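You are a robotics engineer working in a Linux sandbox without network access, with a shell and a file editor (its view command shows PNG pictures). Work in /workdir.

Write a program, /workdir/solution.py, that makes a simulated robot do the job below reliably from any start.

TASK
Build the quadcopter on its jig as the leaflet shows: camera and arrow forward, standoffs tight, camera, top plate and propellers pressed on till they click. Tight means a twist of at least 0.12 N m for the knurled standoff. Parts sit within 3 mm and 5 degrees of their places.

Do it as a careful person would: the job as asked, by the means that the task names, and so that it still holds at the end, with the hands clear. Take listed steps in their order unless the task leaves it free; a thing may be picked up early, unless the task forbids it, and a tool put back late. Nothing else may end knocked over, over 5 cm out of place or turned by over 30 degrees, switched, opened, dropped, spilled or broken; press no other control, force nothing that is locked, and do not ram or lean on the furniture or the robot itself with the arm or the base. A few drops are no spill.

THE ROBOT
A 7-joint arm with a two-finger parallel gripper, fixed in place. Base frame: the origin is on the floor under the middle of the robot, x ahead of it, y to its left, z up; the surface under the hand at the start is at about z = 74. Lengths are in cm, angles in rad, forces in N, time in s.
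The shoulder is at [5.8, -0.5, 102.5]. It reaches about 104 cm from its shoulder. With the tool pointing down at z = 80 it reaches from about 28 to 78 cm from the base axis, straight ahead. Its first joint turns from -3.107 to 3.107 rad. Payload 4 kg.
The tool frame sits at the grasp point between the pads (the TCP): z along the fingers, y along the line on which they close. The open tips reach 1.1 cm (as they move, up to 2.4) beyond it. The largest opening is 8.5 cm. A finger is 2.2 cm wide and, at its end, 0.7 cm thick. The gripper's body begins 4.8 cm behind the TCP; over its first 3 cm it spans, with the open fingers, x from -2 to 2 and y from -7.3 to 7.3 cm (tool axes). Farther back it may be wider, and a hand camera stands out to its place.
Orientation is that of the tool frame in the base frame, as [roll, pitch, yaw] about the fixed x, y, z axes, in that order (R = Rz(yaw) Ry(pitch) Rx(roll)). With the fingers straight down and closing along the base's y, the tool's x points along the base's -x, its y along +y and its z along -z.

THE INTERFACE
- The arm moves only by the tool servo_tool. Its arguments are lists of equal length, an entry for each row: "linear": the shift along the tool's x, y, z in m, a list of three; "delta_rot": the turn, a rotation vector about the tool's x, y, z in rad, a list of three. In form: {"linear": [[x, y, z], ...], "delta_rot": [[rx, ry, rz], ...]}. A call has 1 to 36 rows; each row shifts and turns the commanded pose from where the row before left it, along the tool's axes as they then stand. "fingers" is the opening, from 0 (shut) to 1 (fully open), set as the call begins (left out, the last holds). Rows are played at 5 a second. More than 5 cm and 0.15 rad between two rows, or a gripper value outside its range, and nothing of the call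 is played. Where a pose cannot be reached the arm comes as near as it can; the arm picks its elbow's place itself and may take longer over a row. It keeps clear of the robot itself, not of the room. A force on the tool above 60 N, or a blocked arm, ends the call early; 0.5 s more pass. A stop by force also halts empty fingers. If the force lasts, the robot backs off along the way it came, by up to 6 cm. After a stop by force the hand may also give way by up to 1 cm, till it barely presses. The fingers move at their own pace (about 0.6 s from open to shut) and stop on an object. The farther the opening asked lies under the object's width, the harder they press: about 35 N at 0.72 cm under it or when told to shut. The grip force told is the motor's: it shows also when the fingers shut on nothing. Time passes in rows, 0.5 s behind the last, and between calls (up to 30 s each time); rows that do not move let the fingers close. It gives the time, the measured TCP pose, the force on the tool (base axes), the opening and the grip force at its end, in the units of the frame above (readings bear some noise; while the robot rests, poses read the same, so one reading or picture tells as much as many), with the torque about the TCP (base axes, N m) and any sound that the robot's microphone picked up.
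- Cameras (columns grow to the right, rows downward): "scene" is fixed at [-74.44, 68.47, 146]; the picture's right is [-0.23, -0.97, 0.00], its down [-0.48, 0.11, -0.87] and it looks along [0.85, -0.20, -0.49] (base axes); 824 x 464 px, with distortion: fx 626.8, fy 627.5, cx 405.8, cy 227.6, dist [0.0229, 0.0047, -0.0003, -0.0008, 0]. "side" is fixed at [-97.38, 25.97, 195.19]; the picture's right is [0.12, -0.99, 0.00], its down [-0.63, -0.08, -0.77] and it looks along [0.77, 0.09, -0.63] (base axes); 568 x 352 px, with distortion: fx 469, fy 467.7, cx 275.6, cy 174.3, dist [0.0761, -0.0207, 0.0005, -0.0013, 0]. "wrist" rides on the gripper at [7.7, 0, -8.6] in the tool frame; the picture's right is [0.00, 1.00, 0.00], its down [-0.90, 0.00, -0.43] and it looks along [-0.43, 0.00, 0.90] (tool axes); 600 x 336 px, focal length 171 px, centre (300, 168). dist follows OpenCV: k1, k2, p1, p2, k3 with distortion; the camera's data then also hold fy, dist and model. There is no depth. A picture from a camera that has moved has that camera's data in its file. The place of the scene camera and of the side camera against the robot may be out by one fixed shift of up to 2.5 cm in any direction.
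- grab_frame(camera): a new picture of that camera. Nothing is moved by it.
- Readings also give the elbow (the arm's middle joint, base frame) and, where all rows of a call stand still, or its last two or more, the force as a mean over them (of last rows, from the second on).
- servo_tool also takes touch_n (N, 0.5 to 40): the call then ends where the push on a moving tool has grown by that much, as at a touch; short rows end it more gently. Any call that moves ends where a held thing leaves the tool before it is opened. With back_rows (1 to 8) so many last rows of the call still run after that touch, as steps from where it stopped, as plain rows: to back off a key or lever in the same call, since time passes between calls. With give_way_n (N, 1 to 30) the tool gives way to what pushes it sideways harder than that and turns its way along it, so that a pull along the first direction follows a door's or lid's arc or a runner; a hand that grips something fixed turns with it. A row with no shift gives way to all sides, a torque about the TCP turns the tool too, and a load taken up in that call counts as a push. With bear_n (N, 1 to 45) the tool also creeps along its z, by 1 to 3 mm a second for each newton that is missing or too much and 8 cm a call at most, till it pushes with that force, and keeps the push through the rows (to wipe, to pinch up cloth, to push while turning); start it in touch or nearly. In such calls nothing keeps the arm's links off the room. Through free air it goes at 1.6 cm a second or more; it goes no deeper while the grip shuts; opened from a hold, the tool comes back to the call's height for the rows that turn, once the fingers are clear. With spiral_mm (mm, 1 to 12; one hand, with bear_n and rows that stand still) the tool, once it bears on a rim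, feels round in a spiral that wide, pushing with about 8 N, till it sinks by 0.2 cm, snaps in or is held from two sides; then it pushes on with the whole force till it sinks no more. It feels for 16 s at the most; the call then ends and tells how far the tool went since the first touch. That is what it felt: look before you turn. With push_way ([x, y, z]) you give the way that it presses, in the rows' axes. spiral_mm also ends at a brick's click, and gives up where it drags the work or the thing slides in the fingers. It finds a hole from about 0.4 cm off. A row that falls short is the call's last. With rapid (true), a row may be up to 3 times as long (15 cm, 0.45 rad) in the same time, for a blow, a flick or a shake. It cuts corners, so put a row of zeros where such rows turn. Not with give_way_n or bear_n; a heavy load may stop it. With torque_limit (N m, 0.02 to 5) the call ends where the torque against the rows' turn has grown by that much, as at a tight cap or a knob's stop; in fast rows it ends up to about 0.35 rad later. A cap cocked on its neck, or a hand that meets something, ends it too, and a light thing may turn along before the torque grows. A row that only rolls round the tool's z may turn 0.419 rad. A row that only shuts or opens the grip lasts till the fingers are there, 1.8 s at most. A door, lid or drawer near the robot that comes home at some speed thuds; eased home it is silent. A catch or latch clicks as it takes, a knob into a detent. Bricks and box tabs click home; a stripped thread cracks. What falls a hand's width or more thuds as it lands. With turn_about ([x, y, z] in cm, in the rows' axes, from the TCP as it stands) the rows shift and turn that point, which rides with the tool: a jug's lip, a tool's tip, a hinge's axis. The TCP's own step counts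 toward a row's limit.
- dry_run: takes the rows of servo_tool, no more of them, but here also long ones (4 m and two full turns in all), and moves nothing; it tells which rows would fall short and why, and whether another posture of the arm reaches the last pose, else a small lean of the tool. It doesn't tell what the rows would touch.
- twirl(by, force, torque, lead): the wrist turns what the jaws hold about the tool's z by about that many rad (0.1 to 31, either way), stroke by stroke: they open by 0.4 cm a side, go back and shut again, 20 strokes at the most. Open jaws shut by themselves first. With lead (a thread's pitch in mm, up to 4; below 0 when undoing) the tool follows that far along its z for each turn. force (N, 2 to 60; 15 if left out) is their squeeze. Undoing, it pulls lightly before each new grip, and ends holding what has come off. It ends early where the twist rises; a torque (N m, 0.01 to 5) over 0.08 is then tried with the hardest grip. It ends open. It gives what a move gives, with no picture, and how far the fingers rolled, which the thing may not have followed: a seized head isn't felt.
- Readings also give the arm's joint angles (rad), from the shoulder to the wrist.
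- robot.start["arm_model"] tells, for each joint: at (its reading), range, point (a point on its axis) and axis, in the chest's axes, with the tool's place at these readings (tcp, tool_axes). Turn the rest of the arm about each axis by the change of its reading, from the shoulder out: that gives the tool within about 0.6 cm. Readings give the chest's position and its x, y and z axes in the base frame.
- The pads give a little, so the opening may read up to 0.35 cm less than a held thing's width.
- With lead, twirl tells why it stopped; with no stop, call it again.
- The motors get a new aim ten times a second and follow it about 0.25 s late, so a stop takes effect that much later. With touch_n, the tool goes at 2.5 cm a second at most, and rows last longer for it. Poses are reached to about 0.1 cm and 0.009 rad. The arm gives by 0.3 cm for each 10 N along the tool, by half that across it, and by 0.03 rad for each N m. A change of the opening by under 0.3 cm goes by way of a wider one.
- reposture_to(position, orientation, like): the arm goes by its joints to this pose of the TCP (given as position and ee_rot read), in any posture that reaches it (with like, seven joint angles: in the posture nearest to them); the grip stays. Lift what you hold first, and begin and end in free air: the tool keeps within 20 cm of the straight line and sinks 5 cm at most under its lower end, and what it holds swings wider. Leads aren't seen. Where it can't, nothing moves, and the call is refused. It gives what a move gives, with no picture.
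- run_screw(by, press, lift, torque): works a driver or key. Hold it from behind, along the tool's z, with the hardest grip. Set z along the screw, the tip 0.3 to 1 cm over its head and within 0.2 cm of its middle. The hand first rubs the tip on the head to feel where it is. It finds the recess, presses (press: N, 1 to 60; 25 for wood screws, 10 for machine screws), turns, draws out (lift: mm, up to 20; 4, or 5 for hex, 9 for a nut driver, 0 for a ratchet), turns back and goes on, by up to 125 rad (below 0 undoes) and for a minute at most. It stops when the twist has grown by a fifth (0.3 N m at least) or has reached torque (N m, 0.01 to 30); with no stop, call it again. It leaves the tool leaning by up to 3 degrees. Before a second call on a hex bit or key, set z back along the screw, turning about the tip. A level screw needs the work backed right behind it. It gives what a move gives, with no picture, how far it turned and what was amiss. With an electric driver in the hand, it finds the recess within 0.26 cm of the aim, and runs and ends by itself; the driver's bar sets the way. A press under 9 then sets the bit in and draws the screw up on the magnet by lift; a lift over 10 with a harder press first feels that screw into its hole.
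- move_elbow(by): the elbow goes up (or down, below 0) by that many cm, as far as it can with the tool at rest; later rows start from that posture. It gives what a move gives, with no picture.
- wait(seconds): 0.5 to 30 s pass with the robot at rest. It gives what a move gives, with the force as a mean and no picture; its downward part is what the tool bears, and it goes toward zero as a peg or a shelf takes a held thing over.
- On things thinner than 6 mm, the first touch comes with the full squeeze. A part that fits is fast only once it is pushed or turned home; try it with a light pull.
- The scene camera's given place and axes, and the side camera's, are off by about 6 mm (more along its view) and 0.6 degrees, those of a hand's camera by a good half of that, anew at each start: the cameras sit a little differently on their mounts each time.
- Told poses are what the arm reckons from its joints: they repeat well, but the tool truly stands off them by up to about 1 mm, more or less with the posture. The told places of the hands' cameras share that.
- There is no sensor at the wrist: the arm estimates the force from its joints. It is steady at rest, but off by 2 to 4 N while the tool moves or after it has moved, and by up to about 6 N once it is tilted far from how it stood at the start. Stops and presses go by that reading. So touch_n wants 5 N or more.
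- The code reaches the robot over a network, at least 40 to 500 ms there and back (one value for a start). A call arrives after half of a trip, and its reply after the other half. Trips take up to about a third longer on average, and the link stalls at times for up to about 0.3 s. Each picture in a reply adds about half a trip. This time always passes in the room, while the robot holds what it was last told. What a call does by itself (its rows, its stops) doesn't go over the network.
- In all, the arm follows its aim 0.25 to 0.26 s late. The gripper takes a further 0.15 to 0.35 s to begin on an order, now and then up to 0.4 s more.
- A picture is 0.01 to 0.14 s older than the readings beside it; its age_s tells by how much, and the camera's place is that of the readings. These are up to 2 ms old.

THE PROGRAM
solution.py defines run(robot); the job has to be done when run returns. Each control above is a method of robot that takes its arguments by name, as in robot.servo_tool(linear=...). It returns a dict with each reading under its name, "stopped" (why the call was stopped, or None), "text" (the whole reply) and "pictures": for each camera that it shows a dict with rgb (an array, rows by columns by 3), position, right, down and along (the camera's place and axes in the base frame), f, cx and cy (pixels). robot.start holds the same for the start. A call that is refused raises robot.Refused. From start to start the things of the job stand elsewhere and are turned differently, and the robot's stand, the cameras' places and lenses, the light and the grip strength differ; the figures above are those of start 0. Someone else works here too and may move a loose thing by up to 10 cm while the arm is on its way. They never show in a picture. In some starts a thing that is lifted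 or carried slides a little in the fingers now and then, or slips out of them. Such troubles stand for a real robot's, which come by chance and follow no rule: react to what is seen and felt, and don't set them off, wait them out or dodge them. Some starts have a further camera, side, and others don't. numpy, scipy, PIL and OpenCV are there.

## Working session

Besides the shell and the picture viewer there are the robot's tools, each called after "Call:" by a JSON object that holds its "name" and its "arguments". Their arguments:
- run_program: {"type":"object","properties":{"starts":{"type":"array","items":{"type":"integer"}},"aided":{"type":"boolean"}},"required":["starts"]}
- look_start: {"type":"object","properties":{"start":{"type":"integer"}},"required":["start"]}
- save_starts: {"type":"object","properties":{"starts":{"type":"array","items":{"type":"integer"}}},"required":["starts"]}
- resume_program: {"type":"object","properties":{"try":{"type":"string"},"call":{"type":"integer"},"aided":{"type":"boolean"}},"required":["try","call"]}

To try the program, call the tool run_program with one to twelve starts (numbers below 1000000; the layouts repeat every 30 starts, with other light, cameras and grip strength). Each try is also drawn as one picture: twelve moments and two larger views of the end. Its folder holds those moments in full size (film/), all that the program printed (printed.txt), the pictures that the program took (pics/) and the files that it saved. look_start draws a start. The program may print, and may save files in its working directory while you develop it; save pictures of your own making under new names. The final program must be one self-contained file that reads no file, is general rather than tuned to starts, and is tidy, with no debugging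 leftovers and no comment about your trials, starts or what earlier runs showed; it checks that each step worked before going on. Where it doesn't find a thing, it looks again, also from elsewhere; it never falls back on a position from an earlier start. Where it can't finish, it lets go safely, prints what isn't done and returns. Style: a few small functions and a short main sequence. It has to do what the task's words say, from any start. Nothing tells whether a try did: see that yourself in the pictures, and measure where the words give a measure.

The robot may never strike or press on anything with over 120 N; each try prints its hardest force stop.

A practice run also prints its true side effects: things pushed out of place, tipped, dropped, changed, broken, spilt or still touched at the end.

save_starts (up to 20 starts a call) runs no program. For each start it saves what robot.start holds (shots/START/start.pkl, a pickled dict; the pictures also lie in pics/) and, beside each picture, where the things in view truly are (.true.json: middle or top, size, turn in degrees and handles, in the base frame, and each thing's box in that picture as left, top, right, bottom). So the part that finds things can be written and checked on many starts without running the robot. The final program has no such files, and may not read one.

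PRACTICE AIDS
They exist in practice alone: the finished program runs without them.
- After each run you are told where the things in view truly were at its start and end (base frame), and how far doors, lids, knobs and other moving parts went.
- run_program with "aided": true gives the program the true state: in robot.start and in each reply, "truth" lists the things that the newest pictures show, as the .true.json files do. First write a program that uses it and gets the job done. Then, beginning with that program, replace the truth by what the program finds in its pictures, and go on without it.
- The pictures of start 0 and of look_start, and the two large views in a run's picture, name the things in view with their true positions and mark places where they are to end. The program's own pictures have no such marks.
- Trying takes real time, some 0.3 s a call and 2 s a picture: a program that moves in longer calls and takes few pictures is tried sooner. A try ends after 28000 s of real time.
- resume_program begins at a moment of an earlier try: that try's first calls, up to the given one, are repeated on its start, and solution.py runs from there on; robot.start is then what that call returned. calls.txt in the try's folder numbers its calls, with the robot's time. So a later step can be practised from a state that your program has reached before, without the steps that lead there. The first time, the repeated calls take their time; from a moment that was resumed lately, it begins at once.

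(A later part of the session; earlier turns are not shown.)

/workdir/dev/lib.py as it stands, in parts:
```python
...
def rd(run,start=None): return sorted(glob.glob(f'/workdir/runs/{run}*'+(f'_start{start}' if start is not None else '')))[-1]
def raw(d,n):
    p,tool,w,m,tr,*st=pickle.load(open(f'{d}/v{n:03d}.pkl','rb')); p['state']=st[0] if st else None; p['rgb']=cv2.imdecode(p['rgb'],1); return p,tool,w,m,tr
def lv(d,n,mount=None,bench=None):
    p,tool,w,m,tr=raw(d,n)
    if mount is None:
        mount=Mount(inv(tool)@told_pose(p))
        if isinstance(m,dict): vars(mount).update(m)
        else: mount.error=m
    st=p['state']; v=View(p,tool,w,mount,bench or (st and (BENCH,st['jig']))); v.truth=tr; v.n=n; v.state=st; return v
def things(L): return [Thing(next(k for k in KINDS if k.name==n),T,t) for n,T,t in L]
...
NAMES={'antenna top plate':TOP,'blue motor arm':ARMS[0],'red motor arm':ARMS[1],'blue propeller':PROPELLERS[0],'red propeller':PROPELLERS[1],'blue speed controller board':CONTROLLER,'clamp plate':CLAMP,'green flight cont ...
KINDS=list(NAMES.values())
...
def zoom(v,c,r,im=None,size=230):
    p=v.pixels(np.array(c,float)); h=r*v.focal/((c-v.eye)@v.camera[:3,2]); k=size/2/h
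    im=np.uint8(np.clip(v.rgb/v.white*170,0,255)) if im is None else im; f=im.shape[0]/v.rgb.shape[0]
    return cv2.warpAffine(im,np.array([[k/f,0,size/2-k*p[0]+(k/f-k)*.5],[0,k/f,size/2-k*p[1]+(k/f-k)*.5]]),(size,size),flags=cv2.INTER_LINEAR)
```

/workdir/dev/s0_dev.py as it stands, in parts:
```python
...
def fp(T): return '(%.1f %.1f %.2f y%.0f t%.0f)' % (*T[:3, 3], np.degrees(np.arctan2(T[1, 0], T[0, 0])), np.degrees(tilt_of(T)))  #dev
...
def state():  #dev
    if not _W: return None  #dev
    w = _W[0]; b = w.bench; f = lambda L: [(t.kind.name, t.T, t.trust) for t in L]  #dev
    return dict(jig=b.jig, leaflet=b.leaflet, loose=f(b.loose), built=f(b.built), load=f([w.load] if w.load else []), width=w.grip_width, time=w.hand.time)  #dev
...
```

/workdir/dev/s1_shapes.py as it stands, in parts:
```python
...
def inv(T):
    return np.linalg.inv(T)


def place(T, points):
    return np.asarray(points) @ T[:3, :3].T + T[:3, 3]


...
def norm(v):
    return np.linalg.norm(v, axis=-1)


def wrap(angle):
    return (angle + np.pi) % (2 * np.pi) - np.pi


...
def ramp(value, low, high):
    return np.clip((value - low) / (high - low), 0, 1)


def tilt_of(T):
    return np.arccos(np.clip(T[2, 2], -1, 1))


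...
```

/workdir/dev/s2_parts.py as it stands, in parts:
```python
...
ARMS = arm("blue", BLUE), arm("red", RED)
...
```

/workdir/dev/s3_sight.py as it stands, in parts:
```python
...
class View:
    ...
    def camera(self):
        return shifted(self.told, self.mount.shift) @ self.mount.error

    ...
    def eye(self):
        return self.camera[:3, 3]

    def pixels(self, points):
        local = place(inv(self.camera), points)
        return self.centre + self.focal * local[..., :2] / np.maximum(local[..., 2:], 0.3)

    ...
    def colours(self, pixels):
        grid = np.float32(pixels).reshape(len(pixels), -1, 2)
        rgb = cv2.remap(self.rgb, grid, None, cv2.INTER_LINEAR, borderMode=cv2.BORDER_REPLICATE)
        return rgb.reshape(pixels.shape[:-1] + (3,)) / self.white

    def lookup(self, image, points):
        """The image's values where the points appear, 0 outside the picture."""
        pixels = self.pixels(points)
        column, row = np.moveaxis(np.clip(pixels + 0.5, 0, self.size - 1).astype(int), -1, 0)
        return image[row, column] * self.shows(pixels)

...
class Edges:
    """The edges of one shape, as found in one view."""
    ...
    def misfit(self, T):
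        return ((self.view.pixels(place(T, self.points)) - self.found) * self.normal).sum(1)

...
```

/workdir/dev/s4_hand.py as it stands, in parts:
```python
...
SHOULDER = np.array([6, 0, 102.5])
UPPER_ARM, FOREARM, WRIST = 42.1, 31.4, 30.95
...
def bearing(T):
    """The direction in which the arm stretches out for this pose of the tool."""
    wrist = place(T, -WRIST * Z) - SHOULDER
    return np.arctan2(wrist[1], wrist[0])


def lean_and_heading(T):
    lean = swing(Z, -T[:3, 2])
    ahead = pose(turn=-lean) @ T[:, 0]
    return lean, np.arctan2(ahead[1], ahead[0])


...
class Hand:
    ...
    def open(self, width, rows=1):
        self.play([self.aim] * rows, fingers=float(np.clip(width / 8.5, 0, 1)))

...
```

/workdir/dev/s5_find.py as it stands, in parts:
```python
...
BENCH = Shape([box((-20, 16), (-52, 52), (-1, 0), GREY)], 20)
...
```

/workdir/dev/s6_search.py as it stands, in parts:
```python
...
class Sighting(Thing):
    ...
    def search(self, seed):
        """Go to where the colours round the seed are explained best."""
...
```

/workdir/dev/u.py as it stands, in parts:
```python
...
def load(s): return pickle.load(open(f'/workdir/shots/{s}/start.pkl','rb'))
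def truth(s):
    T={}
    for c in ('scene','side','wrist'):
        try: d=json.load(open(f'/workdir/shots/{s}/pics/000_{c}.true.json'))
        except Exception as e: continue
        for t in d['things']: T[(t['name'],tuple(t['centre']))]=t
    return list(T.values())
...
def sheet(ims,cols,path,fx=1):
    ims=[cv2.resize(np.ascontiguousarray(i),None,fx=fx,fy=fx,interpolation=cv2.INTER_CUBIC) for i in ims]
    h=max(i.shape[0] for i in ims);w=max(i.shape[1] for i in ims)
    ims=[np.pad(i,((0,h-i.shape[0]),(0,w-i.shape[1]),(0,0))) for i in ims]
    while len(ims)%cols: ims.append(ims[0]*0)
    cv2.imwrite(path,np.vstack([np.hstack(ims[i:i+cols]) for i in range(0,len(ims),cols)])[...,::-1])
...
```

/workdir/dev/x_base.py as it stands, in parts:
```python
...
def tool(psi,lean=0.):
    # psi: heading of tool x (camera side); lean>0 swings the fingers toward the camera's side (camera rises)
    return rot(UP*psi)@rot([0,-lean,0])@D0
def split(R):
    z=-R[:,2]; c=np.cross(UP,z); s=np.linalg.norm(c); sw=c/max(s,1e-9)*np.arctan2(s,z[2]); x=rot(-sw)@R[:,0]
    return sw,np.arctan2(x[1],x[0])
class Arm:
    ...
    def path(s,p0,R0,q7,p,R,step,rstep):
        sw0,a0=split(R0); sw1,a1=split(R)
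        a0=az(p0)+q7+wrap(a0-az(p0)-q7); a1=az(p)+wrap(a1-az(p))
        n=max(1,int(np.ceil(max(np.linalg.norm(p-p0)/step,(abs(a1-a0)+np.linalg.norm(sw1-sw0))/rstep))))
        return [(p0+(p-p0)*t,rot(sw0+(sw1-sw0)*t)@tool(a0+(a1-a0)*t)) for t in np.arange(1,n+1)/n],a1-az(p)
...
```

View /tmp/a.png

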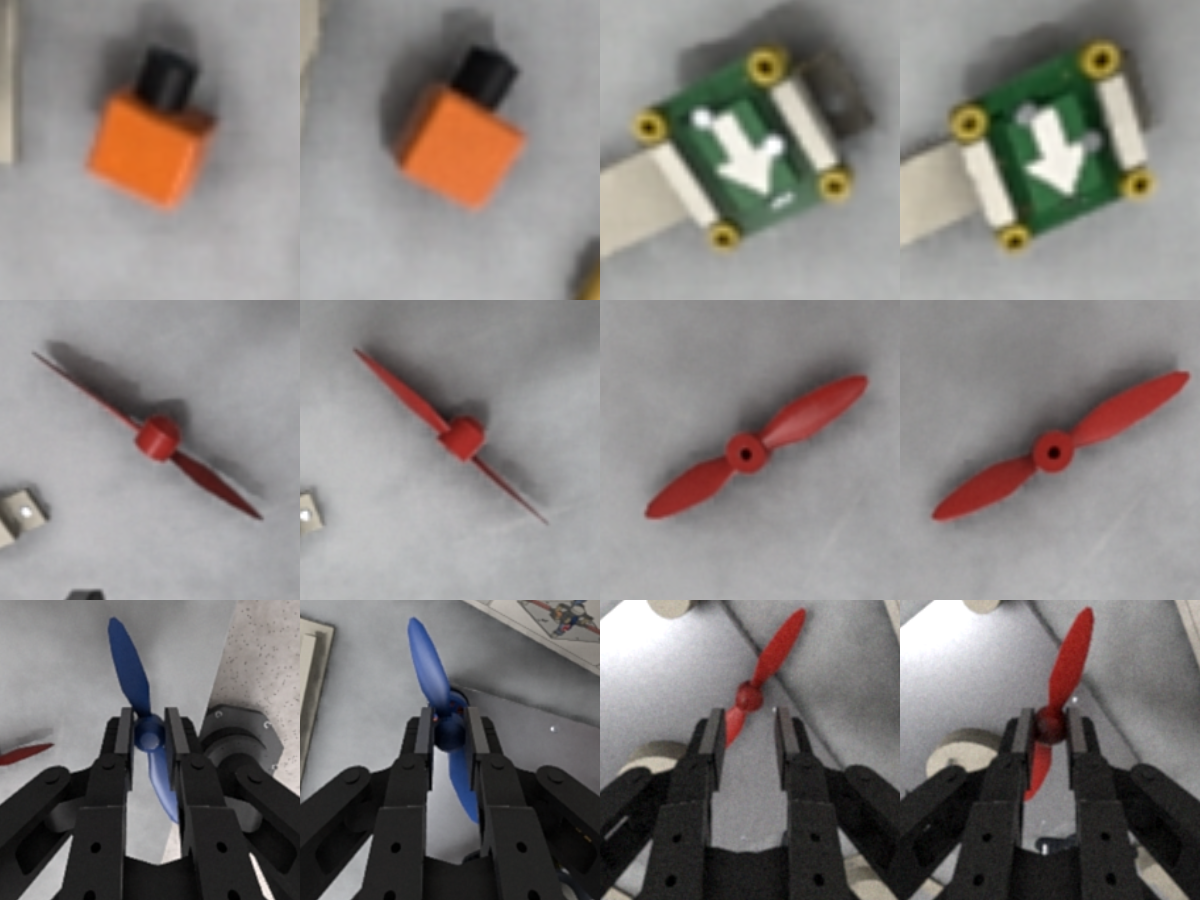

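```bash
cd /workdir/dev; cat > t1.py <<'E'
from lib import *
import collections
C=collections.defaultdict(list)
for s in range(30):
    for t in truth(s):
        if t['name'] in NAMES and t.get('tilt',0)>20: C[t['name']].append((s,t['tilt']))
for k,v in C.items(): print(k,v)
print(raw(rd('014',2),165)[4][0])
for s,ns in ((0,range(58,70)),(14,range(53,59)),(26,range(211,217)),(24,range(135,140))):
    d=rd('014',s)
    for n in ns:
        T=raw(d,n)[1]; l,h=lean_and_heading(T); print(s,n,T[:3,3].round(0),'lean',l.round(2)[:2],'roll %.2f'%wrap(h-bearing(T)),'bear %.2f'%bearing(T),'span %.0f'%norm(place(T,-WRIST*Z)-SHOULDER))
import pickle; st=pickle.load(open('/workdir/shots/0/start.pkl','rb')); print(st['arm_model'])
E
python3 t1.py
```

```text
red motor arm [(0, 96)]
knurled standoff [(0, 90)]
blue propeller [(12, 24), (24, 90)]
blue motor arm [(14, 96)]
red propeller [(14, 25), (26, 90)]
blue speed controller board [(19, 47)]
{'name': 'studded bottom plate', 'centre': [47.2, 47.2, 79.0], 'size': [9.0, 9.0, 4.9], 'yaw': -45.0, 'tilt': 0, 'foot_top_z': [76.5, 81.4]}
0 58 [18. 78. 82.] lean [ 0.28 -0.2 ] roll -0.51 bear 1.49 span 70
0 59 [55. 40. 85.] lean [-0.   -0.34] roll -0.81 bear 0.81 span 57
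0 60 [52. 40. 86.] lean [-0.   -0.33] roll -0.84 bear 0.83 span 56
0 61 [ 6. 60. 86.] lean [0.1 0. ] roll -0.79 bear 1.57 span 59
0 62 [-3. 66. 86.] lean [0.09 0.01] roll -0.94 bear 1.71 span 66
0 63 [ 3. 65. 80.] lean [0. 0.] roll -1.22 bear 1.62 span 66
0 64 [ 3. 65. 82.] lean [ 0.   -0.01] roll -1.23 bear 1.62 span 66
0 65 [ 8. 60. 86.] lean [0.09 0.  ] roll -0.73 bear 1.54 span 59
0 66 [-2. 66. 86.] lean [ 0.09 -0.  ] roll -0.88 bear 1.69 span 65
0 67 [ 4. 65. 80.] lean [ 0. -0.] roll -0.78 bear 1.60 span 66
0 68 [ 4. 65. 82.] lean [0. 0.] roll -0.78 bear 1.60 span 66
0 69 [ 8. 60. 86.] lean [0.09 0.  ] roll -0.64 bear 1.53 span 59
14 53 [50. 19. 80.] lean [0.11 0.06] roll -0.23 bear 0.32 span 49
14 54 [49. 19. 82.] lean [0.1  0.06] roll -0.25 bear 0.34 span 49
14 55 [35. 49. 82.] lean [ 0.57 -0.9 ] roll 0.73 bear 1.39 span 36
14 56 [41. 48. 86.] lean [-0.01  0.  ] roll 0.30 bear 0.93 span 61
14 57 [30. 50. 86.] lean [ 0.   -0.01] roll 0.12 bear 1.11 span 57
14 58 [35. 51. 80.] lean [-0.  0.] roll -1.86 bear 1.05 span 60
26 211 [12. 46. 80.] lean [-0.07 -0.24] roll 1.29 bear 1.61 span 49
26 212 [12. 46. 82.] lean [-0.01 -0.26] roll 1.31 bear 1.60 span 47
26 213 [61. 22. 82.] lean [ 0.72 -0.78] roll 0.68 bear 0.09 span 36
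26 214 [67. 20. 86.] lean [-0.01  0.01] roll 1.14 bear 0.32 span 67
26 215 [56. 19. 86.] lean [ 0.   -0.01] roll 1.11 bear 0.37 span 56
26 216 [62. 22. 79.] lean [0. 0.] roll -1.08 bear 0.38 span 60
24 135 [37.  8. 86.] lean [-0.  0.] roll 1.58 bear 0.25 span 35
24 136 [41. 12. 80.] lean [ 0.35 -0.01] roll 1.50 bear 0.03 span 36
24 137 [41. 13. 83.] lean [ 0.35 -0.02] roll 1.48 bear 0.05 span 36
24 138 [38. 46. 82.] lean [ 0.38 -0.98] roll 0.57 bear 1.38 span 37
24 139 [ 37. -24.  86.] lean [ 0. -0.] roll 0.20 bear -0.66 span 41
{'at': [-0.4119, 0.60912, -0.943, 1.36345, 0.48887, 1.40935, 2.62166], 'range': [[-3.05433, 3.05433], [-2.19911, 2.19911], [-3.05433, 3.05433], [0.03491, 2.53073], [-3.05433, 3.05433], [-2.04204, 2.04204], [-3.05433, 3.05433]], 'point': [[6.0, 0.0, -12.84], [5.78, -0.49, 0.0], [16.56, -5.9, 17.25], [27.35, -10.2, 34.8], [44.98, 0.52, 31.76], [54.05, 5.72, 30.07], [54.05, 5.73, 13.32]], 'axis': [[0.0, 0.0, 1.0], [0.4004, 0.9163, 0.0], [-0.5243, 0.2291, -0.8201], [-0.373, 0.804, 0.4631], [-0.8571, -0.4897, 0.1601], [-0.4962, 0.8682, -0.0005], [-0.0008, 0.0002, 1.0]], 'slides': [False, False, False, False, False, False, False], 'tcp': [54.06, 5.73, -0.88], 'tool_axes': [[-1.0, 0.0007, -0.0008], [0.0007, 1.0, -0.0002], [0.0008, -0.0002, -1.0]]}
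```

```bash
cd /workdir/runs; python3 - <<'E'
import re,glob
for f in sorted(glob.glob('014*/log.txt')):
    k='';s=f.split('/')[0][9:]
    if s=='8': continue
    for l in open(f):
        m=re.search(r' fit (.*?) \(',l)
        if m:k=m.group(1)
        if ' plan ' in l: p=l.split('plan')[1].split('cost')[0].strip()
        m=re.search(r'held \[(.*?)\] sup (\S+) w (\S+) ?(T.*)?',l)
        if m:
            g=list(map(float,m.group(1).split()))
            t=[abs(int(x)) for x in re.findall(r'-?\d+',m.group(4))[:3]] if m.group(4) else [0]
            if max(map(abs,g[:3]))>2.2 or max(map(abs,g[3:]))>5 or float(m.group(2))<.5 or max(t)>2: print(s,k,'|',p,'|',l.strip())
E
sed -n '/^\[114\]/,/^\[131\]  after/p' 014_start6/log.txt | grep -v bear | cut -c1-120; sed -n '/^\[68\]/,/^\[78\]/p' 014_start4/log.txt | cut -c1-120;  sed -n '/^\[97\]/,/^\[124\]/p' 014_start7/log.txt | cut -c1-120
```

```text
14 blue arm | aside at 9.5 -1.8 0.4 w 0.7 lean 90 | [54]  held [-4.2 0.1 4.2 -1.5 -1.9 -0.3] sup 0.64 w 0.84 T(4 0 3 t96)
14 blue arm | aside at 9.5 -1.8 0.4 w 0.7 lean 90 | [55]  held [0.4 0.1 -0.1 0.5 -0.1 0.3] sup 0.80 w 0.84 T(-5 1 2 t30)
19 red arm | aside at 10.6 -0.0 2.5 w 1.8 lean 0 | [27]  held [-0.2 -0.0 2.4 0.1 0.8 0.0] sup 0.84 w 1.84 T(-0 -0 0 t1)
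2 red arm | aside at 13.9 0.5 3.4 w 2.8 lean 30 | [72]  held [4.1 0.3 -2.6 1.3 -4.1 2.0] sup 0.86 w 2.75 T(-0 -1 -2 t7)
2 red arm | aside at 13.9 0.5 3.4 w 2.8 lean 30 | [73]  held [0.6 0.0 -0.4 0.8 -1.5 0.2] sup 0.84 w 2.75 T(-1 -0 -3 t4)
2 clamp plate | direct at 0.0 1.4 3.0 w 3.3 lean 0 | [95]  held [-2.9 0.3 16.0 -1.5 -35.8 0.8] sup 0.91 w 3.36 T(1 1 0 t48)
2 camera | direct at 0.6 0.0 3.2 w 3.0 lean 0 | [142]  held [1.5 -0.1 0.6 1.1 0.9 0.1] sup 0.73 w 3.07 T(-3 2 -4 t87)
2 camera | direct at 0.6 0.0 3.2 w 3.0 lean 0 | [143]  held [-0.0 -0.1 0.1 0.8 -0.2 0.3] sup 0.81 w 3.07 T(-3 2 -4 t88)
2 camera | direct at 0.6 0.0 3.2 w 3.0 lean 0 | [144]  held [-0.0 -0.1 0.0 0.4 0.1 0.3] sup 0.75 w 3.07 T(-2 3 -4 t88)
2 flight controller | direct at 0.0 -0.0 2.3 w 3.7 lean 0 | [167]  held [-0.2 -0.0 -0.7 0.1 2.1 0.1] sup 0.43 w 3.68 T(0 1 -0 t0)
2 flight controller | direct at 0.0 -0.0 2.3 w 3.7 lean 0 | [168]  held [0.2 -0.0 -0.1 0.3 -0.8 0.0] sup 0.46 w 3.68 T(-0 1 -1 t2)
2 blue propeller | direct at 0.1 -0.1 2.6 w 1.8 lean 10 | [204]  held [-1.2 0.0 -0.9 -0.3 -5.7 2.4] sup 0.26 w 1.71
2 blue propeller | direct at 0.1 -0.1 2.6 w 1.8 lean 10 | [205]  held [-0.0 -0.8 0.3 0.1 -2.1 0.2] sup 0.11 w 1.71
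2 blue propeller | direct at 0.1 -0.1 2.6 w 1.8 lean 10 | [209]  held [-0.5 -0.4 -0.9 -1.6 -3.6 6.4] sup 0.79 w 1.77
2 red propeller | direct at 0.0 0.0 2.5 w 1.8 lean 0 | [259]  held [1.2 -0.4 -2.4 -0.9 1.6 -0.3] sup 0.63 w 1.80
2 red propeller | direct at 0.0 0.0 2.5 w 1.8 lean 0 | [272]  held [1.6 0.1 -4.1 -1.6 2.4 0.3] sup 0.63 w 1.80
24 blue arm | aside at 7.8 -0.0 2.4 w 1.8 lean 0 | [26]  held [-1.6 -0.9 -0.6 0.6 -2.1 0.1] sup 0.68 w 1.89 T(-5 3 0 t0)
24 blue arm | aside at 7.8 -0.0 2.4 w 1.8 lean 0 | [27]  held [-2.0 0.2 -0.8 1.3 0.2 0.1] sup 0.73 w 1.89 T(-2 3 -2 t5)
24 top plate | direct at 0.0 0.0 2.5 w 4.0 lean 0 | [130]  held [0.4 0.0 4.7 0.4 0.0 -3.5] sup 0.63 w 3.84 T(-0 -1 1 t0)
24 blue propeller | aside at -0.3 2.1 0.9 w 1.8 lean 90 | [137]  held [-1.2 1.1 1.5 0.6 2.0 0.0] sup 0.77 w 1.68 T(-1 1 3 t90)
24 blue propeller | aside at -0.3 2.1 0.9 w 1.8 lean 90 | [138]  held [-0.3 -0.2 0.6 1.4 -3.9 0.5] sup 0.53 w 1.68 T(-3 1 0 t30)
26 blue arm | aside at 7.8 -0.0 2.5 w 1.8 lean 0 | [26]  held [-5.4 -0.7 -0.1 0.1 -3.4 -0.1] sup 0.72 w 1.85 T(-2 1 1 t0)
26 blue arm | aside at 7.8 -0.0 2.5 w 1.8 lean 0 | [27]  held [-3.1 0.0 0.4 -0.4 2.6 -0.1] sup 0.80 w 1.85 T(0 0 2 t3)
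26 red arm | direct at 7.8 -0.0 2.4 w 1.8 lean 0 | [73]  held [-0.7 0.0 1.6 -0.6 -1.5 0.0] sup 0.79 w 1.85 T(1 -0 3 t1)
26 standoff | aside at -1.6 0.4 3.8 w 1.6 lean 50 | [150]  held [1.3 -0.1 3.9 -0.1 12.8 -0.2] sup 0.84 w 1.55 T(-3 -1 2 t0)
26 standoff | aside at -1.6 0.4 3.8 w 1.6 lean 50 | [151]  held [-0.2 -0.1 0.3 -0.1 -0.6 -0.2] sup 0.79 w 1.55 T(-2 1 3 t13)
26 flight controller | direct at 0.0 -0.0 2.3 w 3.7 lean 0 | [190]  held [-0.3 0.5 0.0 0.1 0.6 0.3] sup 0.41 w 3.67 T(-0 -0 1 t0)
26 flight controller | direct at 0.0 -0.0 2.3 w 3.7 lean 0 | [191]  held [0.2 -0.0 -0.1 -0.1 0.2 0.3] sup 0.46 w 3.67 T(0 -0 1 t1)
26 top plate | direct at -0.0 -0.0 2.5 w 4.0 lean 0 | [196]  held [-0.1 -0.4 0.8 -0.8 -0.5 -0.3] sup 0.77 w 3.97 T(1 -0 3 t0)
7 blue propeller | aside at -0.0 -0.0 2.7 w 1.8 lean 0 | [33]  held [-0.5 -0.0 0.4 0.5 -18.8 -2.8] sup 0.85 w 1.77 T(0 0 -0 t20)
7 standoff | aside at -0.1 -0.2 4.5 w 1.6 lean 20 | [79]  held [-0.5 -0.1 -0.4 0.0 0.2 0.0] sup 0.38 w 1.51 T(0 -0 1 t1)
7 standoff | aside at 0.2 -0.2 4.5 w 1.6 lean 20 | [90]  held [-0.2 0.2 -0.2 -0.1 -0.4 -0.1] sup 0.27 w 1.56 T(1 -1 0 t1)
7 standoff | aside at 0.2 -0.2 4.5 w 1.6 lean 20 | [91]  held [-3.4 0.1 -1.8 0.1 -14.9 0.1] sup 0.64 w 1.56 T(-2 2 0 t1)
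9 standoff | aside at 0.1 -0.3 4.5 w 1.6 lean 20 | [100]  held [-7.5 0.5 3.2 0.7 -15.0 0.9] sup 0.80 w 1.56 T(5 2 6 t1)
9 standoff | aside at 0.1 -0.3 4.5 w 1.6 lean 20 | [101]  held [0.5 0.1 -0.7 0.1 -0.8 0.1] sup 0.84 w 1.56 T(-4 1 6 t15)
[114]  fit camera (17.4 27.5 0.01 y-26 t0) sup 0.91 T(-0 -1 1 t0)
[114]  plan direct at 0.0 -0.0 3.3 w 1.8 lean 0 cost 0.23
[115]  hover col 0.85 sup 0.67 n 133
[115]  fit camera (17.4 27.5 0.01 y-26 t0) sup 0.86 T(-0 -1 1 t0)
[115]  shut 1.87 of 1.78 [-0.  1.  3.]
[116]  held [-0.2 -0.3 -0.8 -0.1 0.5 0.4] sup 0.78 w 1.87 T(0 -1 0 t0)
[117]  held [0.1 -0.1 -0.1 -0.1 0.1 -0.7] sup 0.80 w 1.87 T(1 -1 1 t1)
[117]  down [1.2 0.2 9.4 -0.1 0.0 0.3] [-2.  1.  4.] stopped in row 5: TOUCH
[117]  after [-0.6 -3.0 3.9 -0.4 0.7 0.4]
[118]  held [0.4 0.1 -0.9 0.0 0.2 -0.1] sup 0.75 w 1.87 T(-1 -1 0 t2)
[118]  down [0.6 0.4 10.3 0.1 -0.2 -0.0] [0. 1. 3.] stopped in row 4: TOUCH
[118]  after [-0.2 -2.6 4.5 -0.4 1.0 0.2]
[119]  held [0.5 0.1 -0.7 -0.1 0.1 0.7] sup 0.76 w 1.87 T(-0 -2 -1 t2)
[119]  down [0.1 1.2 10.6 0.5 0.1 -0.0] [-0.  1.  3.] stopped in row 5: TOUCH
[119]  after [-0.3 -2.5 5.0 -0.7 0.8 -0.2]
[119] !! the part does not go on 
[119]  aside (1.5 17.2 -0.00 y-16 t0) [1.5 0.7 2.4 0.1 -0.2 -0.1] [-1. -1.  2.]
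[121]  fit camera (1.4 17.2 0.00 y-17 t0) sup 0.86 T(0 -1 1 t0)
[121]  plan direct at 0.0 -0.0 3.3 w 1.8 lean 0 cost 0.23
[122]  hover col 0.84 sup 0.70 n 129
[122]  fit camera (1.4 17.2 0.00 y-16 t0) sup 0.87 T(0 -1 1 t0)
[122]  shut 1.91 of 1.78 [1. 2. 1.]
[123]  held [0.1 0.1 -0.7 -0.3 0.4 0.6] sup 0.78 w 1.91 T(1 -0 0 t0)
[124]  held [0.2 0.0 -0.2 0.0 -0.1 0.4] sup 0.78 w 1.91 T(1 -0 0 t1)
[124]  down [0.2 0.3 8.9 0.1 0.1 -0.3] [-1.  2.  3.] stopped in row 5: TOUCH
[124]  after [2.7 -0.2 4.1 0.6 -0.5 -0.3]
[125]  held [0.1 0.0 -0.1 0.2 -0.0 0.0] sup 0.77 w 1.91 T(1 -0 0 t0)
[125]  down [0.7 -0.2 9.2 0.2 -0.0 -0.4] [0. 1. 3.] stopped in row 5: TOUCH
[125]  after [0.8 -1.5 3.8 -0.4 0.3 -0.5]
[126]  held [0.5 -0.1 -1.1 0.1 0.2 -0.7] sup 0.77 w 1.87 T(0 -1 -0 t2)
[126]  down [0.5 -0.2 10.4 -0.1 0.2 -0.1] [-1. -0.  4.] stopped in row 4: TOUCH
[126]  after [0.1 -2.4 4.5 -0.8 1.0 -0.1]
[126] !! the part does not go on 
[126]  aside (1.0 17.6 0.00 y-95 t0) [0.7 0.7 1.9 -0.1 0.1 -0.1] [-1.  1.  4.]
[128]  fit camera (1.0 17.4 -0.00 y-96 t0) sup 0.84 T(-1 -1 1 t0)
[128]  plan direct at 0.0 -0.0 3.3 w 1.8 lean 0 cost 0.23
[129]  hover col 0.85 sup 0.75 n 133
[129]  fit camera (1.0 17.4 -0.00 y-95 t0) sup 0.88 T(-1 -1 1 t0)
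[129]  shut 1.87 of 1.78 [-1.  0.  2.]
[130]  held [0.5 -0.8 -1.0 0.2 0.9 -0.3] sup 0.87 w 1.87 T(0 -1 0 t0)
[131]  held [0.4 -0.2 -0.5 0.2 0.2 -0.1] sup 0.77 w 1.87 T(-0 -2 -1 t1)
[131]  down [-0.5 -0.3 9.9 -0.1 0.2 0.1] [-1.  0.  5.] stopped in row 5: TOUCH
[131]   ~ heard: snap t 1441.2
[131]  after [1.1 -0.7 1.1 0.7 -0.5 0.2]
[68]  fit top plate (1.1 46.2 0.01 y46 t0) sup 0.87 T(0 -0 1 t0)
[68]  first clamp plate
[70]  fit clamp plate (5.3 50.8 0.01 y-37 t0) sup 0.83 T(-0 -1 2 t2)
[70]  first top plate
[72]  fit top plate (1.1 46.2 0.01 y46 t0) sup 0.89 T(0 -0 1 t0)
[72]  first clamp plate
[72] !! no way to take the part 
[75] look round [-3. 41.  1.] [('camera', 0.57), ('clamp ', 0.74), ('top pl', 0.76)]
[77]  fit clamp plate (5.3 50.8 0.17 y-37 t2) sup 0.86 T(-0 -0 0 t2)
[77]  plan direct at 5.7 -0.0 2.8 w 2.6 lean 10 cost 1.32
[78]  hover col 0.99 sup 0.51 n 247
[97]  end [0.4 -0.6 -0.4 -1.2 -0.3 -0.0] sup 0.75 col 0.38 T(2 -1 0 t0)
[97] == standoff t 1182 cpu 31
[99]  fit standoff (-33.8 47.6 5.48 y170 t98) sup 0.50 
[99]  plan aside at -1.3 0.8 1.2 w 1.6 lean 110 cost 9.62
[100]  hover col 0.87 sup 0.32 n 62
[100]  fit standoff (-33.9 47.6 5.27 y170 t93) sup 0.51 
[100] !! the fingers met something 
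[103] look round [-32.  48.   1.] [('stando', 0.41)]
[105]  fit standoff (-34.2 47.9 5.43 y177 t103) sup 0.58 
[105] !! no way to take the part 
[108] look round [-19.  45.   1.] [('blue p', 0.74), ('stando', 0.45)]
[110]  fit standoff (-34.4 48.0 5.17 y176 t107) sup 0.57 
[110] !! no way to take the part 
[113] look round [-20.  44.   1.] [('stando', 0.38)]
[115]  fit standoff (-34.6 48.0 5.15 y171 t103) sup 0.56 
[115] !! no way to take the part 
[118] look round [-20.  44.   1.] [('stando', 0.39)]
[120]  fit standoff (-34.6 47.9 5.18 y169 t101) sup 0.46 
[120]  plan aside at -1.9 1.1 1.2 w 1.6 lean 110 cost 12.20
[121]  hover col 0.72 sup 0.30 n 62
[121]  fit standoff (-34.5 47.7 5.23 y165 t90) sup 0.41 
[121]  shut 0.00 of 1.60 [ 2. -1.  0.]
[121] !! the grip has the wrong width 
[124] look round [-32.  48.   1.] []
```

```bash
cd /workdir/dev; cat >> lib.py <<'E'
def overlay(v,bs,c,r,size=300,others=(),reach=2):
    """zoomed crop with model edges: green = found, magenta = not"""
    im=np.ascontiguousarray(zoom(v,c,r,size=size)); p=v.pixels(np.array(c,float)); k=size/2/(r*v.focal/((c-v.eye)@v.camera[:3,2]))
    for sh,T in bs:
        e=Edges(sh,T,v,others,reach)
        if not len(e.points): continue
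        h=ramp(e.quality,.05,.3)*ramp(abs(e.misfit(T)),1.3,.5)
        for q,hh in zip((v.pixels(place(T,e.points))-p)*k+size/2,h): cv2.circle(im,(int(q[0]),int(q[1])),1,(0,255,0) if hh>.5 else (255,0,255),-1)
    return im
def label(im,t): cv2.putText(im,str(t),(3,13),0,.42,(255,255,0),1); return im
E
cat > t1.py <<'E'
from lib import *
L=[]
for s,n,r in ((9,100,2.5),(7,90,2.5),(7,79,2.5),(26,150,2.5),(14,54,9),(2,204,7),(8,32,7),(2,167,3),(24,130,5),(2,95,6),(24,26,9),(26,26,9)):
    v=lv(rd('014',s),n); t=things(v.state['load'])[0]; T=v.tool@t.T
    L+=[label(overlay(v,[(t.shape,T)],place(T,t.shape.middle),r,330),(s,n))]
sheet(L,4,'/tmp/a.png',1)
W=[]
for s in (0,2,4,5,6,7,8,9,14,19,24,26): W.append((s,[int(lv(rd('014',s),n).white.mean()) for n in (10,24,25,26,34,41)]))
print(W)
E
python3 t1.py
```

```text
[(0, [142, 142, 145, 131, 131, 130]), (2, [138, 128, 139, 131, 124, 124]), (4, [130, 138, 114, 121, 131, 149]), (5, [166, 142, 150, 148, 166, 136]), (6, [141, 127, 139, 135, 124, 118]), (7, [134, 124, 117, 121, 121, 128]), (8, [133, 117, 118, 127, 119, 141]), (9, [144, 130, 130, 124, 133, 138]), (14, [112, 97, 104, 101, 89, 88]), (19, [139, 133, 147, 134, 124, 119]), (24, [127, 112, 115, 109, 113, 126]), (26, [139, 128, 118, 115, 132, 121])]
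```

View /tmp/a.png

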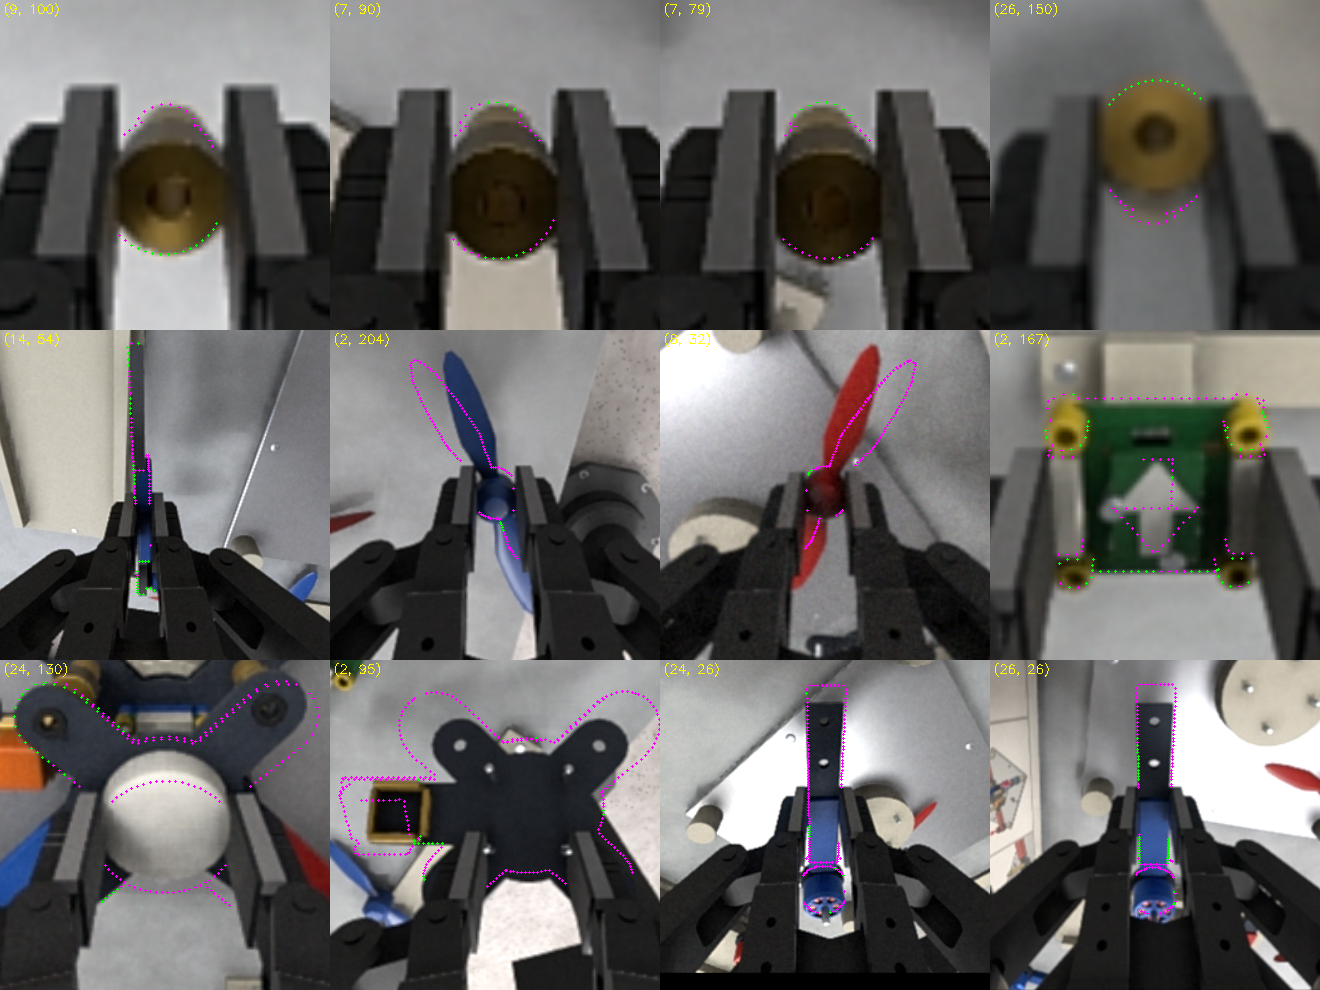

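```bash
cd /workdir/dev; cat > t1.py <<'E'
from lib import *
L=[]
for s,n in ((24,23),(24,24),(24,25),(26,24),(26,25),(8,59)):
    d=rd('014',s); v=lv(d,n); st=lv(d,25 if s!=8 else 60).state; t=min([t for t in things(st['loose']) if t.kind is ARMS[0]],key=lambda t:norm(t.middle-v.tool[:3,3]))
    L+=[label(overlay(v,[(t.shape,t.T)],t.middle,9,480),(s,n))]
sheet(L,3,'/tmp/a.png',1)
E
python3 t1.py; grep -h 'fit blue arm' ../runs/014_start{24,26}/log.txt | head -12
```

```text
[24]  fit blue arm (-13.6 5.3 0.79 y-41 t0) sup 0.45 T(-7 5 -2 t0)
[25]  fit blue arm (-13.5 5.4 0.40 y-41 t5) sup 0.53 T(-7 4 0 t0)
[40]  fit blue arm (-2.8 -32.6 1.51 y93 t0) sup 0.72 T(-0 -1 0 t0)
[41]  fit blue arm (-2.8 -32.6 1.51 y93 t0) sup 0.72 T(-0 -0 -0 t0)
[54]  fit blue arm (9.2 50.6 0.01 y-70 t0) sup 0.78 T(0 -0 0 t0)
[55]  fit blue arm (9.1 50.6 0.01 y-70 t0) sup 0.79 T(0 -0 0 t0)
[24]  fit blue arm (-7.7 0.7 0.50 y-79 t0) sup 0.44 T(-6 4 1 t0)
[25]  fit blue arm (-7.8 0.7 0.55 y-79 t0) sup 0.48 T(-6 4 1 t0)
[45]  fit blue arm (1.9 20.5 -0.00 y90 t0) sup 0.83 T(0 -0 0 t0)
[46]  fit blue arm (1.9 20.5 -0.00 y90 t0) sup 0.82 T(0 -0 0 t0)
[57]  fit blue arm (-4.6 -47.0 0.01 y157 t0) sup 0.78 T(0 0 0 t0)
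[58]  fit blue arm (-4.6 -46.9 0.01 y157 t0) sup 0.83 T(0 0 0 t0)
```

View /tmp/a.png

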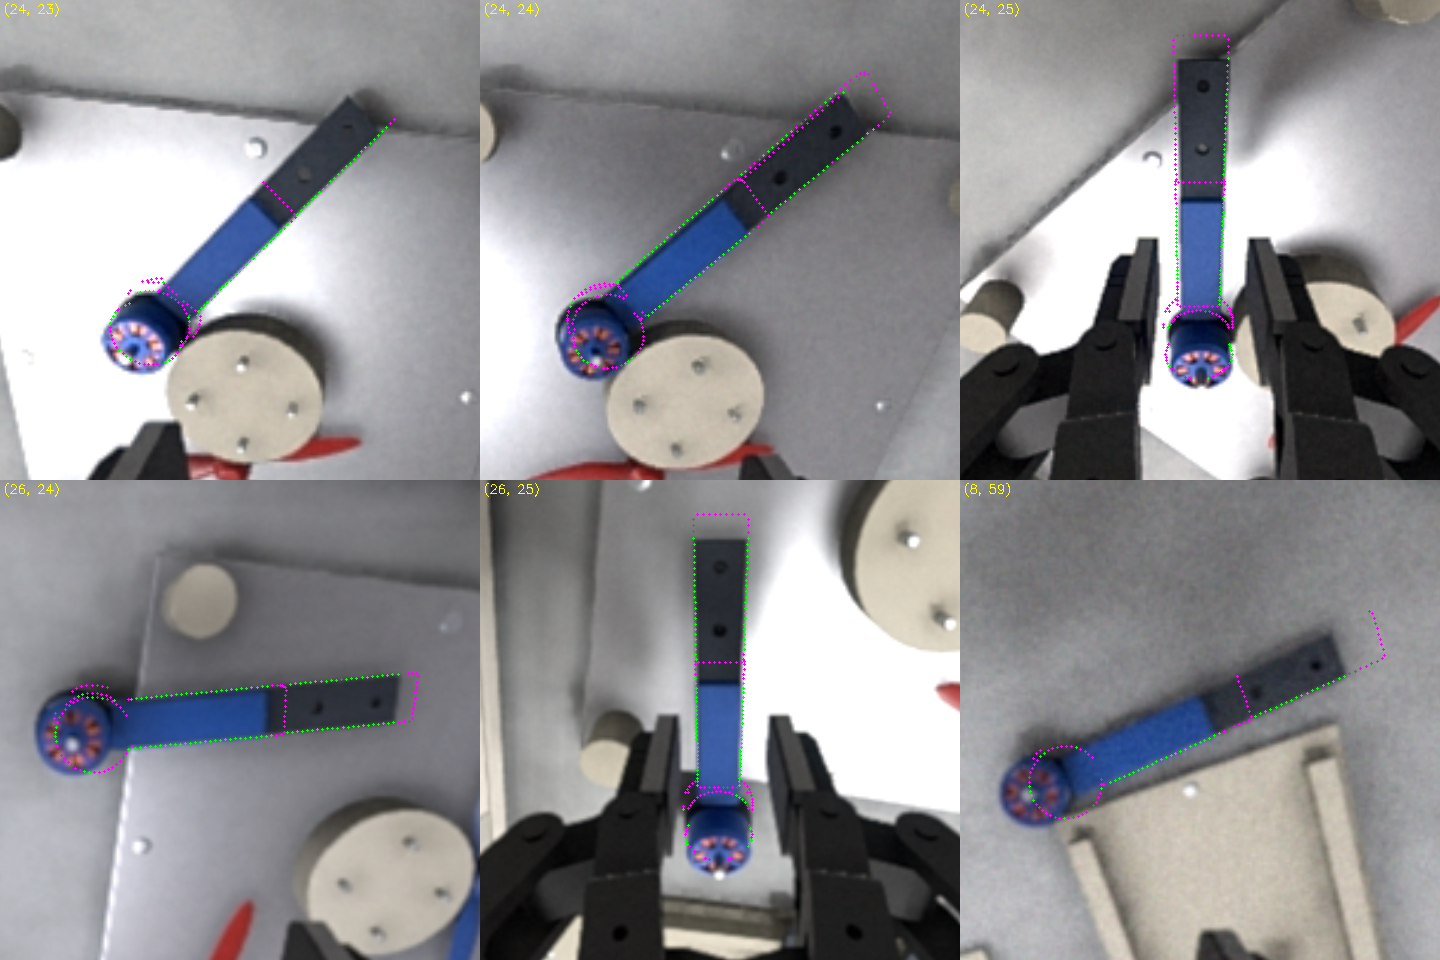

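```bash
cd /workdir/dev
cat > ev.py <<'E'
from lib import *
import re
KN={k.name:k for k in KINDS}
def events(run,what):
    """(dir,start,n,kind,line)"""
    out=[]
    for f in sorted(glob.glob(f'/workdir/runs/{run}*/log.txt')):
        d=os.path.dirname(f); s=int(d.split('start')[1]); k=None
        for l in open(f):
            m=re.search(r' fit (.*?) \(',l)
            if m: k=KN[m.group(1)]
            m=re.match(r'\[(\d+)\] +'+what+' ',l)
            if m: out.append((d,s,int(m.group(1)),k,l.strip()))
    return out
def true_of(tr,kind,T):
    c=[u for u in tr or [] if NAMES.get(u['name']) is kind]; m=place(T,kind.shape.middle)
    u=min(c,key=lambda u:norm(np.array(u['centre'])-m),default=None)
    return u if u and norm(np.array(u['centre'])-m)<3.5 else None
def err(u,kind,T):
    """centre error cm, tilt error deg, yaw error deg"""
    d=np.array(u['centre'])-place(T,kind.shape.middle); y=np.degrees(np.arctan2(T[1,0],T[0,0]))-u['yaw']; per=360/len(kind.turns)
    return d,np.degrees(tilt_of(T))-u.get('tilt',0),(y+per/2)%per-per/2
E
cat > t1.py <<'E'
from ev import *
import collections
R=collections.defaultdict(list)
for d,s,n,k,l in events('014','hover'):
    p,tool,w,m,tr=raw(d,n); t=min([t for t in things(p['state']['loose']) if t.kind is k],key=lambda t:norm(t.middle-tool[:3,3]))
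    u=true_of(tr,k,t.T)
    if u: e=err(u,k,t.T); R[k.name].append(np.r_[t.T[:3,:3].T@e[0],e[1],e[2]])
for k,v in R.items(): print(k,len(v),np.median(v,0).round(2),np.percentile(np.abs(v-np.median(v,0)),80,axis=0).round(2))
# extents of parts / other things in jig frame
P=collections.defaultdict(list)
for s in range(30):
    tr=truth(s); print(s,[t['name'] for t in tr if t['name'] not in NAMES]) if s==0 else 0
J={}
for s in (0,2,4,5,6,7,8,9,14,19,24,26):
    st=raw(rd('014',s),23)[0]['state']; L=things(st['loose']); c=np.array([place(inv(st['jig']),t.middle) for t in L if t.trust>.3]); print(s,c.min(0).round(0),c.max(0).round(0),fp(inv(st['jig'])@st['leaflet']))
E
python3 t1.py
```

```text
blue arm 57 [-0.03 -0.01  0.02  0.   -0.04] [0.11 0.07 0.06 0.44 0.41]
blue propeller 13 [ 0.    0.01 -0.05  0.   -0.  ] [0.05 0.04 0.07 0.   0.36]
bottom plate 11 [-0.    0.05 -0.02 -0.21  0.2 ] [0.09 0.07 0.23 0.54 0.71]
red arm 29 [ 0.02  0.03  0.01  0.   -0.06] [0.07 0.07 0.08 0.14 0.31]
clamp plate 11 [  0.04   0.05   0.03   0.   -89.87] [0.08 0.1  0.08 0.61 0.39]
standoff 48 [-0.02 -0.02  0.01  0.   -1.06] [ 0.07  0.09  0.03  0.   12.45]
camera 13 [ -0.03   0.06   0.08   0.   -90.15] [ 0.06  0.1   0.04  0.6  53.27]
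speed controller 8 [  0.01   0.     0.04   0.   -90.14] [0.06 0.05 0.08 0.23 0.3 ]
flight controller 8 [  0.01   0.02   0.     0.   -89.88] [  0.03   0.04   0.06   0.   107.99]
top plate 8 [-0.02  0.04  0.17  0.    0.07] [0.06 0.07 0.03 0.   0.17]
red propeller 10 [ 0.02 -0.01 -0.06  0.    0.07] [0.06 0.05 0.05 0.63 0.42]
0 []
0 [-24. -48.   1.] [22. 51.  4.] (-19.3 3.8 0.00 y4 t0)
2 [ -7. -45.   1.] [20. 44.  3.] (-16.2 0.6 0.00 y-11 t0)
4 [-21. -47.   1.] [19. 50.  4.] (-16.6 11.9 0.00 y5 t0)
5 [-12. -35.   1.] [23. 37.  3.] (-21.5 -6.6 0.00 y10 t0)
6 [-15. -48.   1.] [21. 49.  3.] (-18.4 6.4 0.00 y-3 t0)
7 [-33. -44.   0.] [24. 49.  3.] (-21.8 -4.6 -0.00 y-1 t0)
8 [-34. -48.   1.] [19. 49.  3.] (-19.0 4.5 0.00 y-3 t0)
9 [-21. -50.   1.] [19. 41.  3.] (-19.0 -1.9 0.00 y-1 t0)
14 [-18. -50.   1.] [24. 45.  3.] (-20.4 -8.7 0.00 y-18 t0)
19 [-33. -54.   1.] [19. 49.  3.] (-20.0 -11.8 0.00 y1 t0)
24 [-34. -48.   1.] [22. 48.  4.] (-21.0 -1.8 0.00 y-1 t0)
26 [-24. -51.   1.] [14. 44.  3.] (-15.2 -4.8 0.00 y1 t0)
```

```bash
cd /workdir/dev; cat > t1.py <<'E'
from ev import *
J={s:raw(rd('014',s),23)[0]['state']['jig'] for s in (0,2,4,5,6,7,8,9,14,19,24,26)}
for s in (1,3): J[s]=pickle.load(open(rd('010',s)+'/jig.pkl','rb'))[0]
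for s,j in J.items():
    c=np.array([place(inv(j),t['centre']) for t in truth(s) if t['name'] in NAMES]); print(s,c.min(0).round(0),c.max(0).round(1),[tuple(x[:2].round(0).astype(int).tolist()) for x in c if x[0]<-18])
for s in (7,8,19,24):
    st=raw(rd('014',s),23)[0]['state']; print(s,[(t.kind.name,place(inv(st['jig']),t.middle).round(0),round(float(t.trust),2)) for t in things(st['loose']) if place(inv(st['jig']),t.middle)[0]<-26])
L=[]
for s in (7,8,19,24):
    d=rd('014',s); st=raw(d,23)[0]['state']; V=[lv(d,n,lv(d,23).mount,(BENCH,st['jig'])) for n in range(8,23)]
    x,y=np.meshgrid(np.arange(-55,28,.2),np.arange(-68,68,.2),indexing='ij'); G=place(st['jig'],np.dstack([x,y,0*x+.7])); acc=np.zeros(x.shape+(3,)); W=np.zeros(x.shape)
    for v in V: w=v.lookup(v.open,G)/(norm(G-v.eye)/(v.eye[2]-74))**24; acc+=v.colours(v.pixels(G))*w[...,None]; W+=w
    im=np.uint8(np.clip(acc/(W[...,None]+1e-30)*170,0,255)); im[int((55-28)/.2),::4]=(255,0,255); L.append(im)
sheet(L,2,'/tmp/a.png',1)
E
python3 t1.py
```

```text
0 [-23. -48.   1.] [22.4 51.4  3.7] [(-23, -26)]
2 [ -7. -45.   1.] [18.5 43.9  2.8] []
4 [-21. -47.   0.] [18.8 50.2  3.7] [(-21, -32)]
5 [-12. -45.   1.] [23.2 36.9  3.4] []
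6 [-15. -48.   1.] [21.2 48.5  2.9] []
7 [-17. -44.   0.] [23.5 46.5  3.7] []
8 [-18. -48.   1.] [17.7 39.9  3.2] []
9 [-21. -50.   1.] [18.6 40.9  3.1] [(-21, -30)]
14 [-18. -50.   1.] [20.6 45.1  2.7] [(-18, -40)]
19 [-23. -54.   1.] [20.9 31.6  3.1] [(-23, 32)]
24 [-15. -48.   1.] [22.4 45.6  3.9] []
26 [-24. -51.   0.] [19.8 43.6  3.1] [(-24, -30)]
1 [-16. -48.   1.] [16.2 38.3  3.9] []
3 [-16. -51.   1.] [18.9 41.1  3.6] []
7 [('standoff', array([-33.,  49.,   2.]), 0.32)]
8 [('standoff', array([-34.,  49.,   2.]), 0.33)]
19 [('standoff', array([-33.,  49.,   2.]), 0.35)]
24 [('standoff', array([-34.,  48.,   2.]), 0.33)]
```

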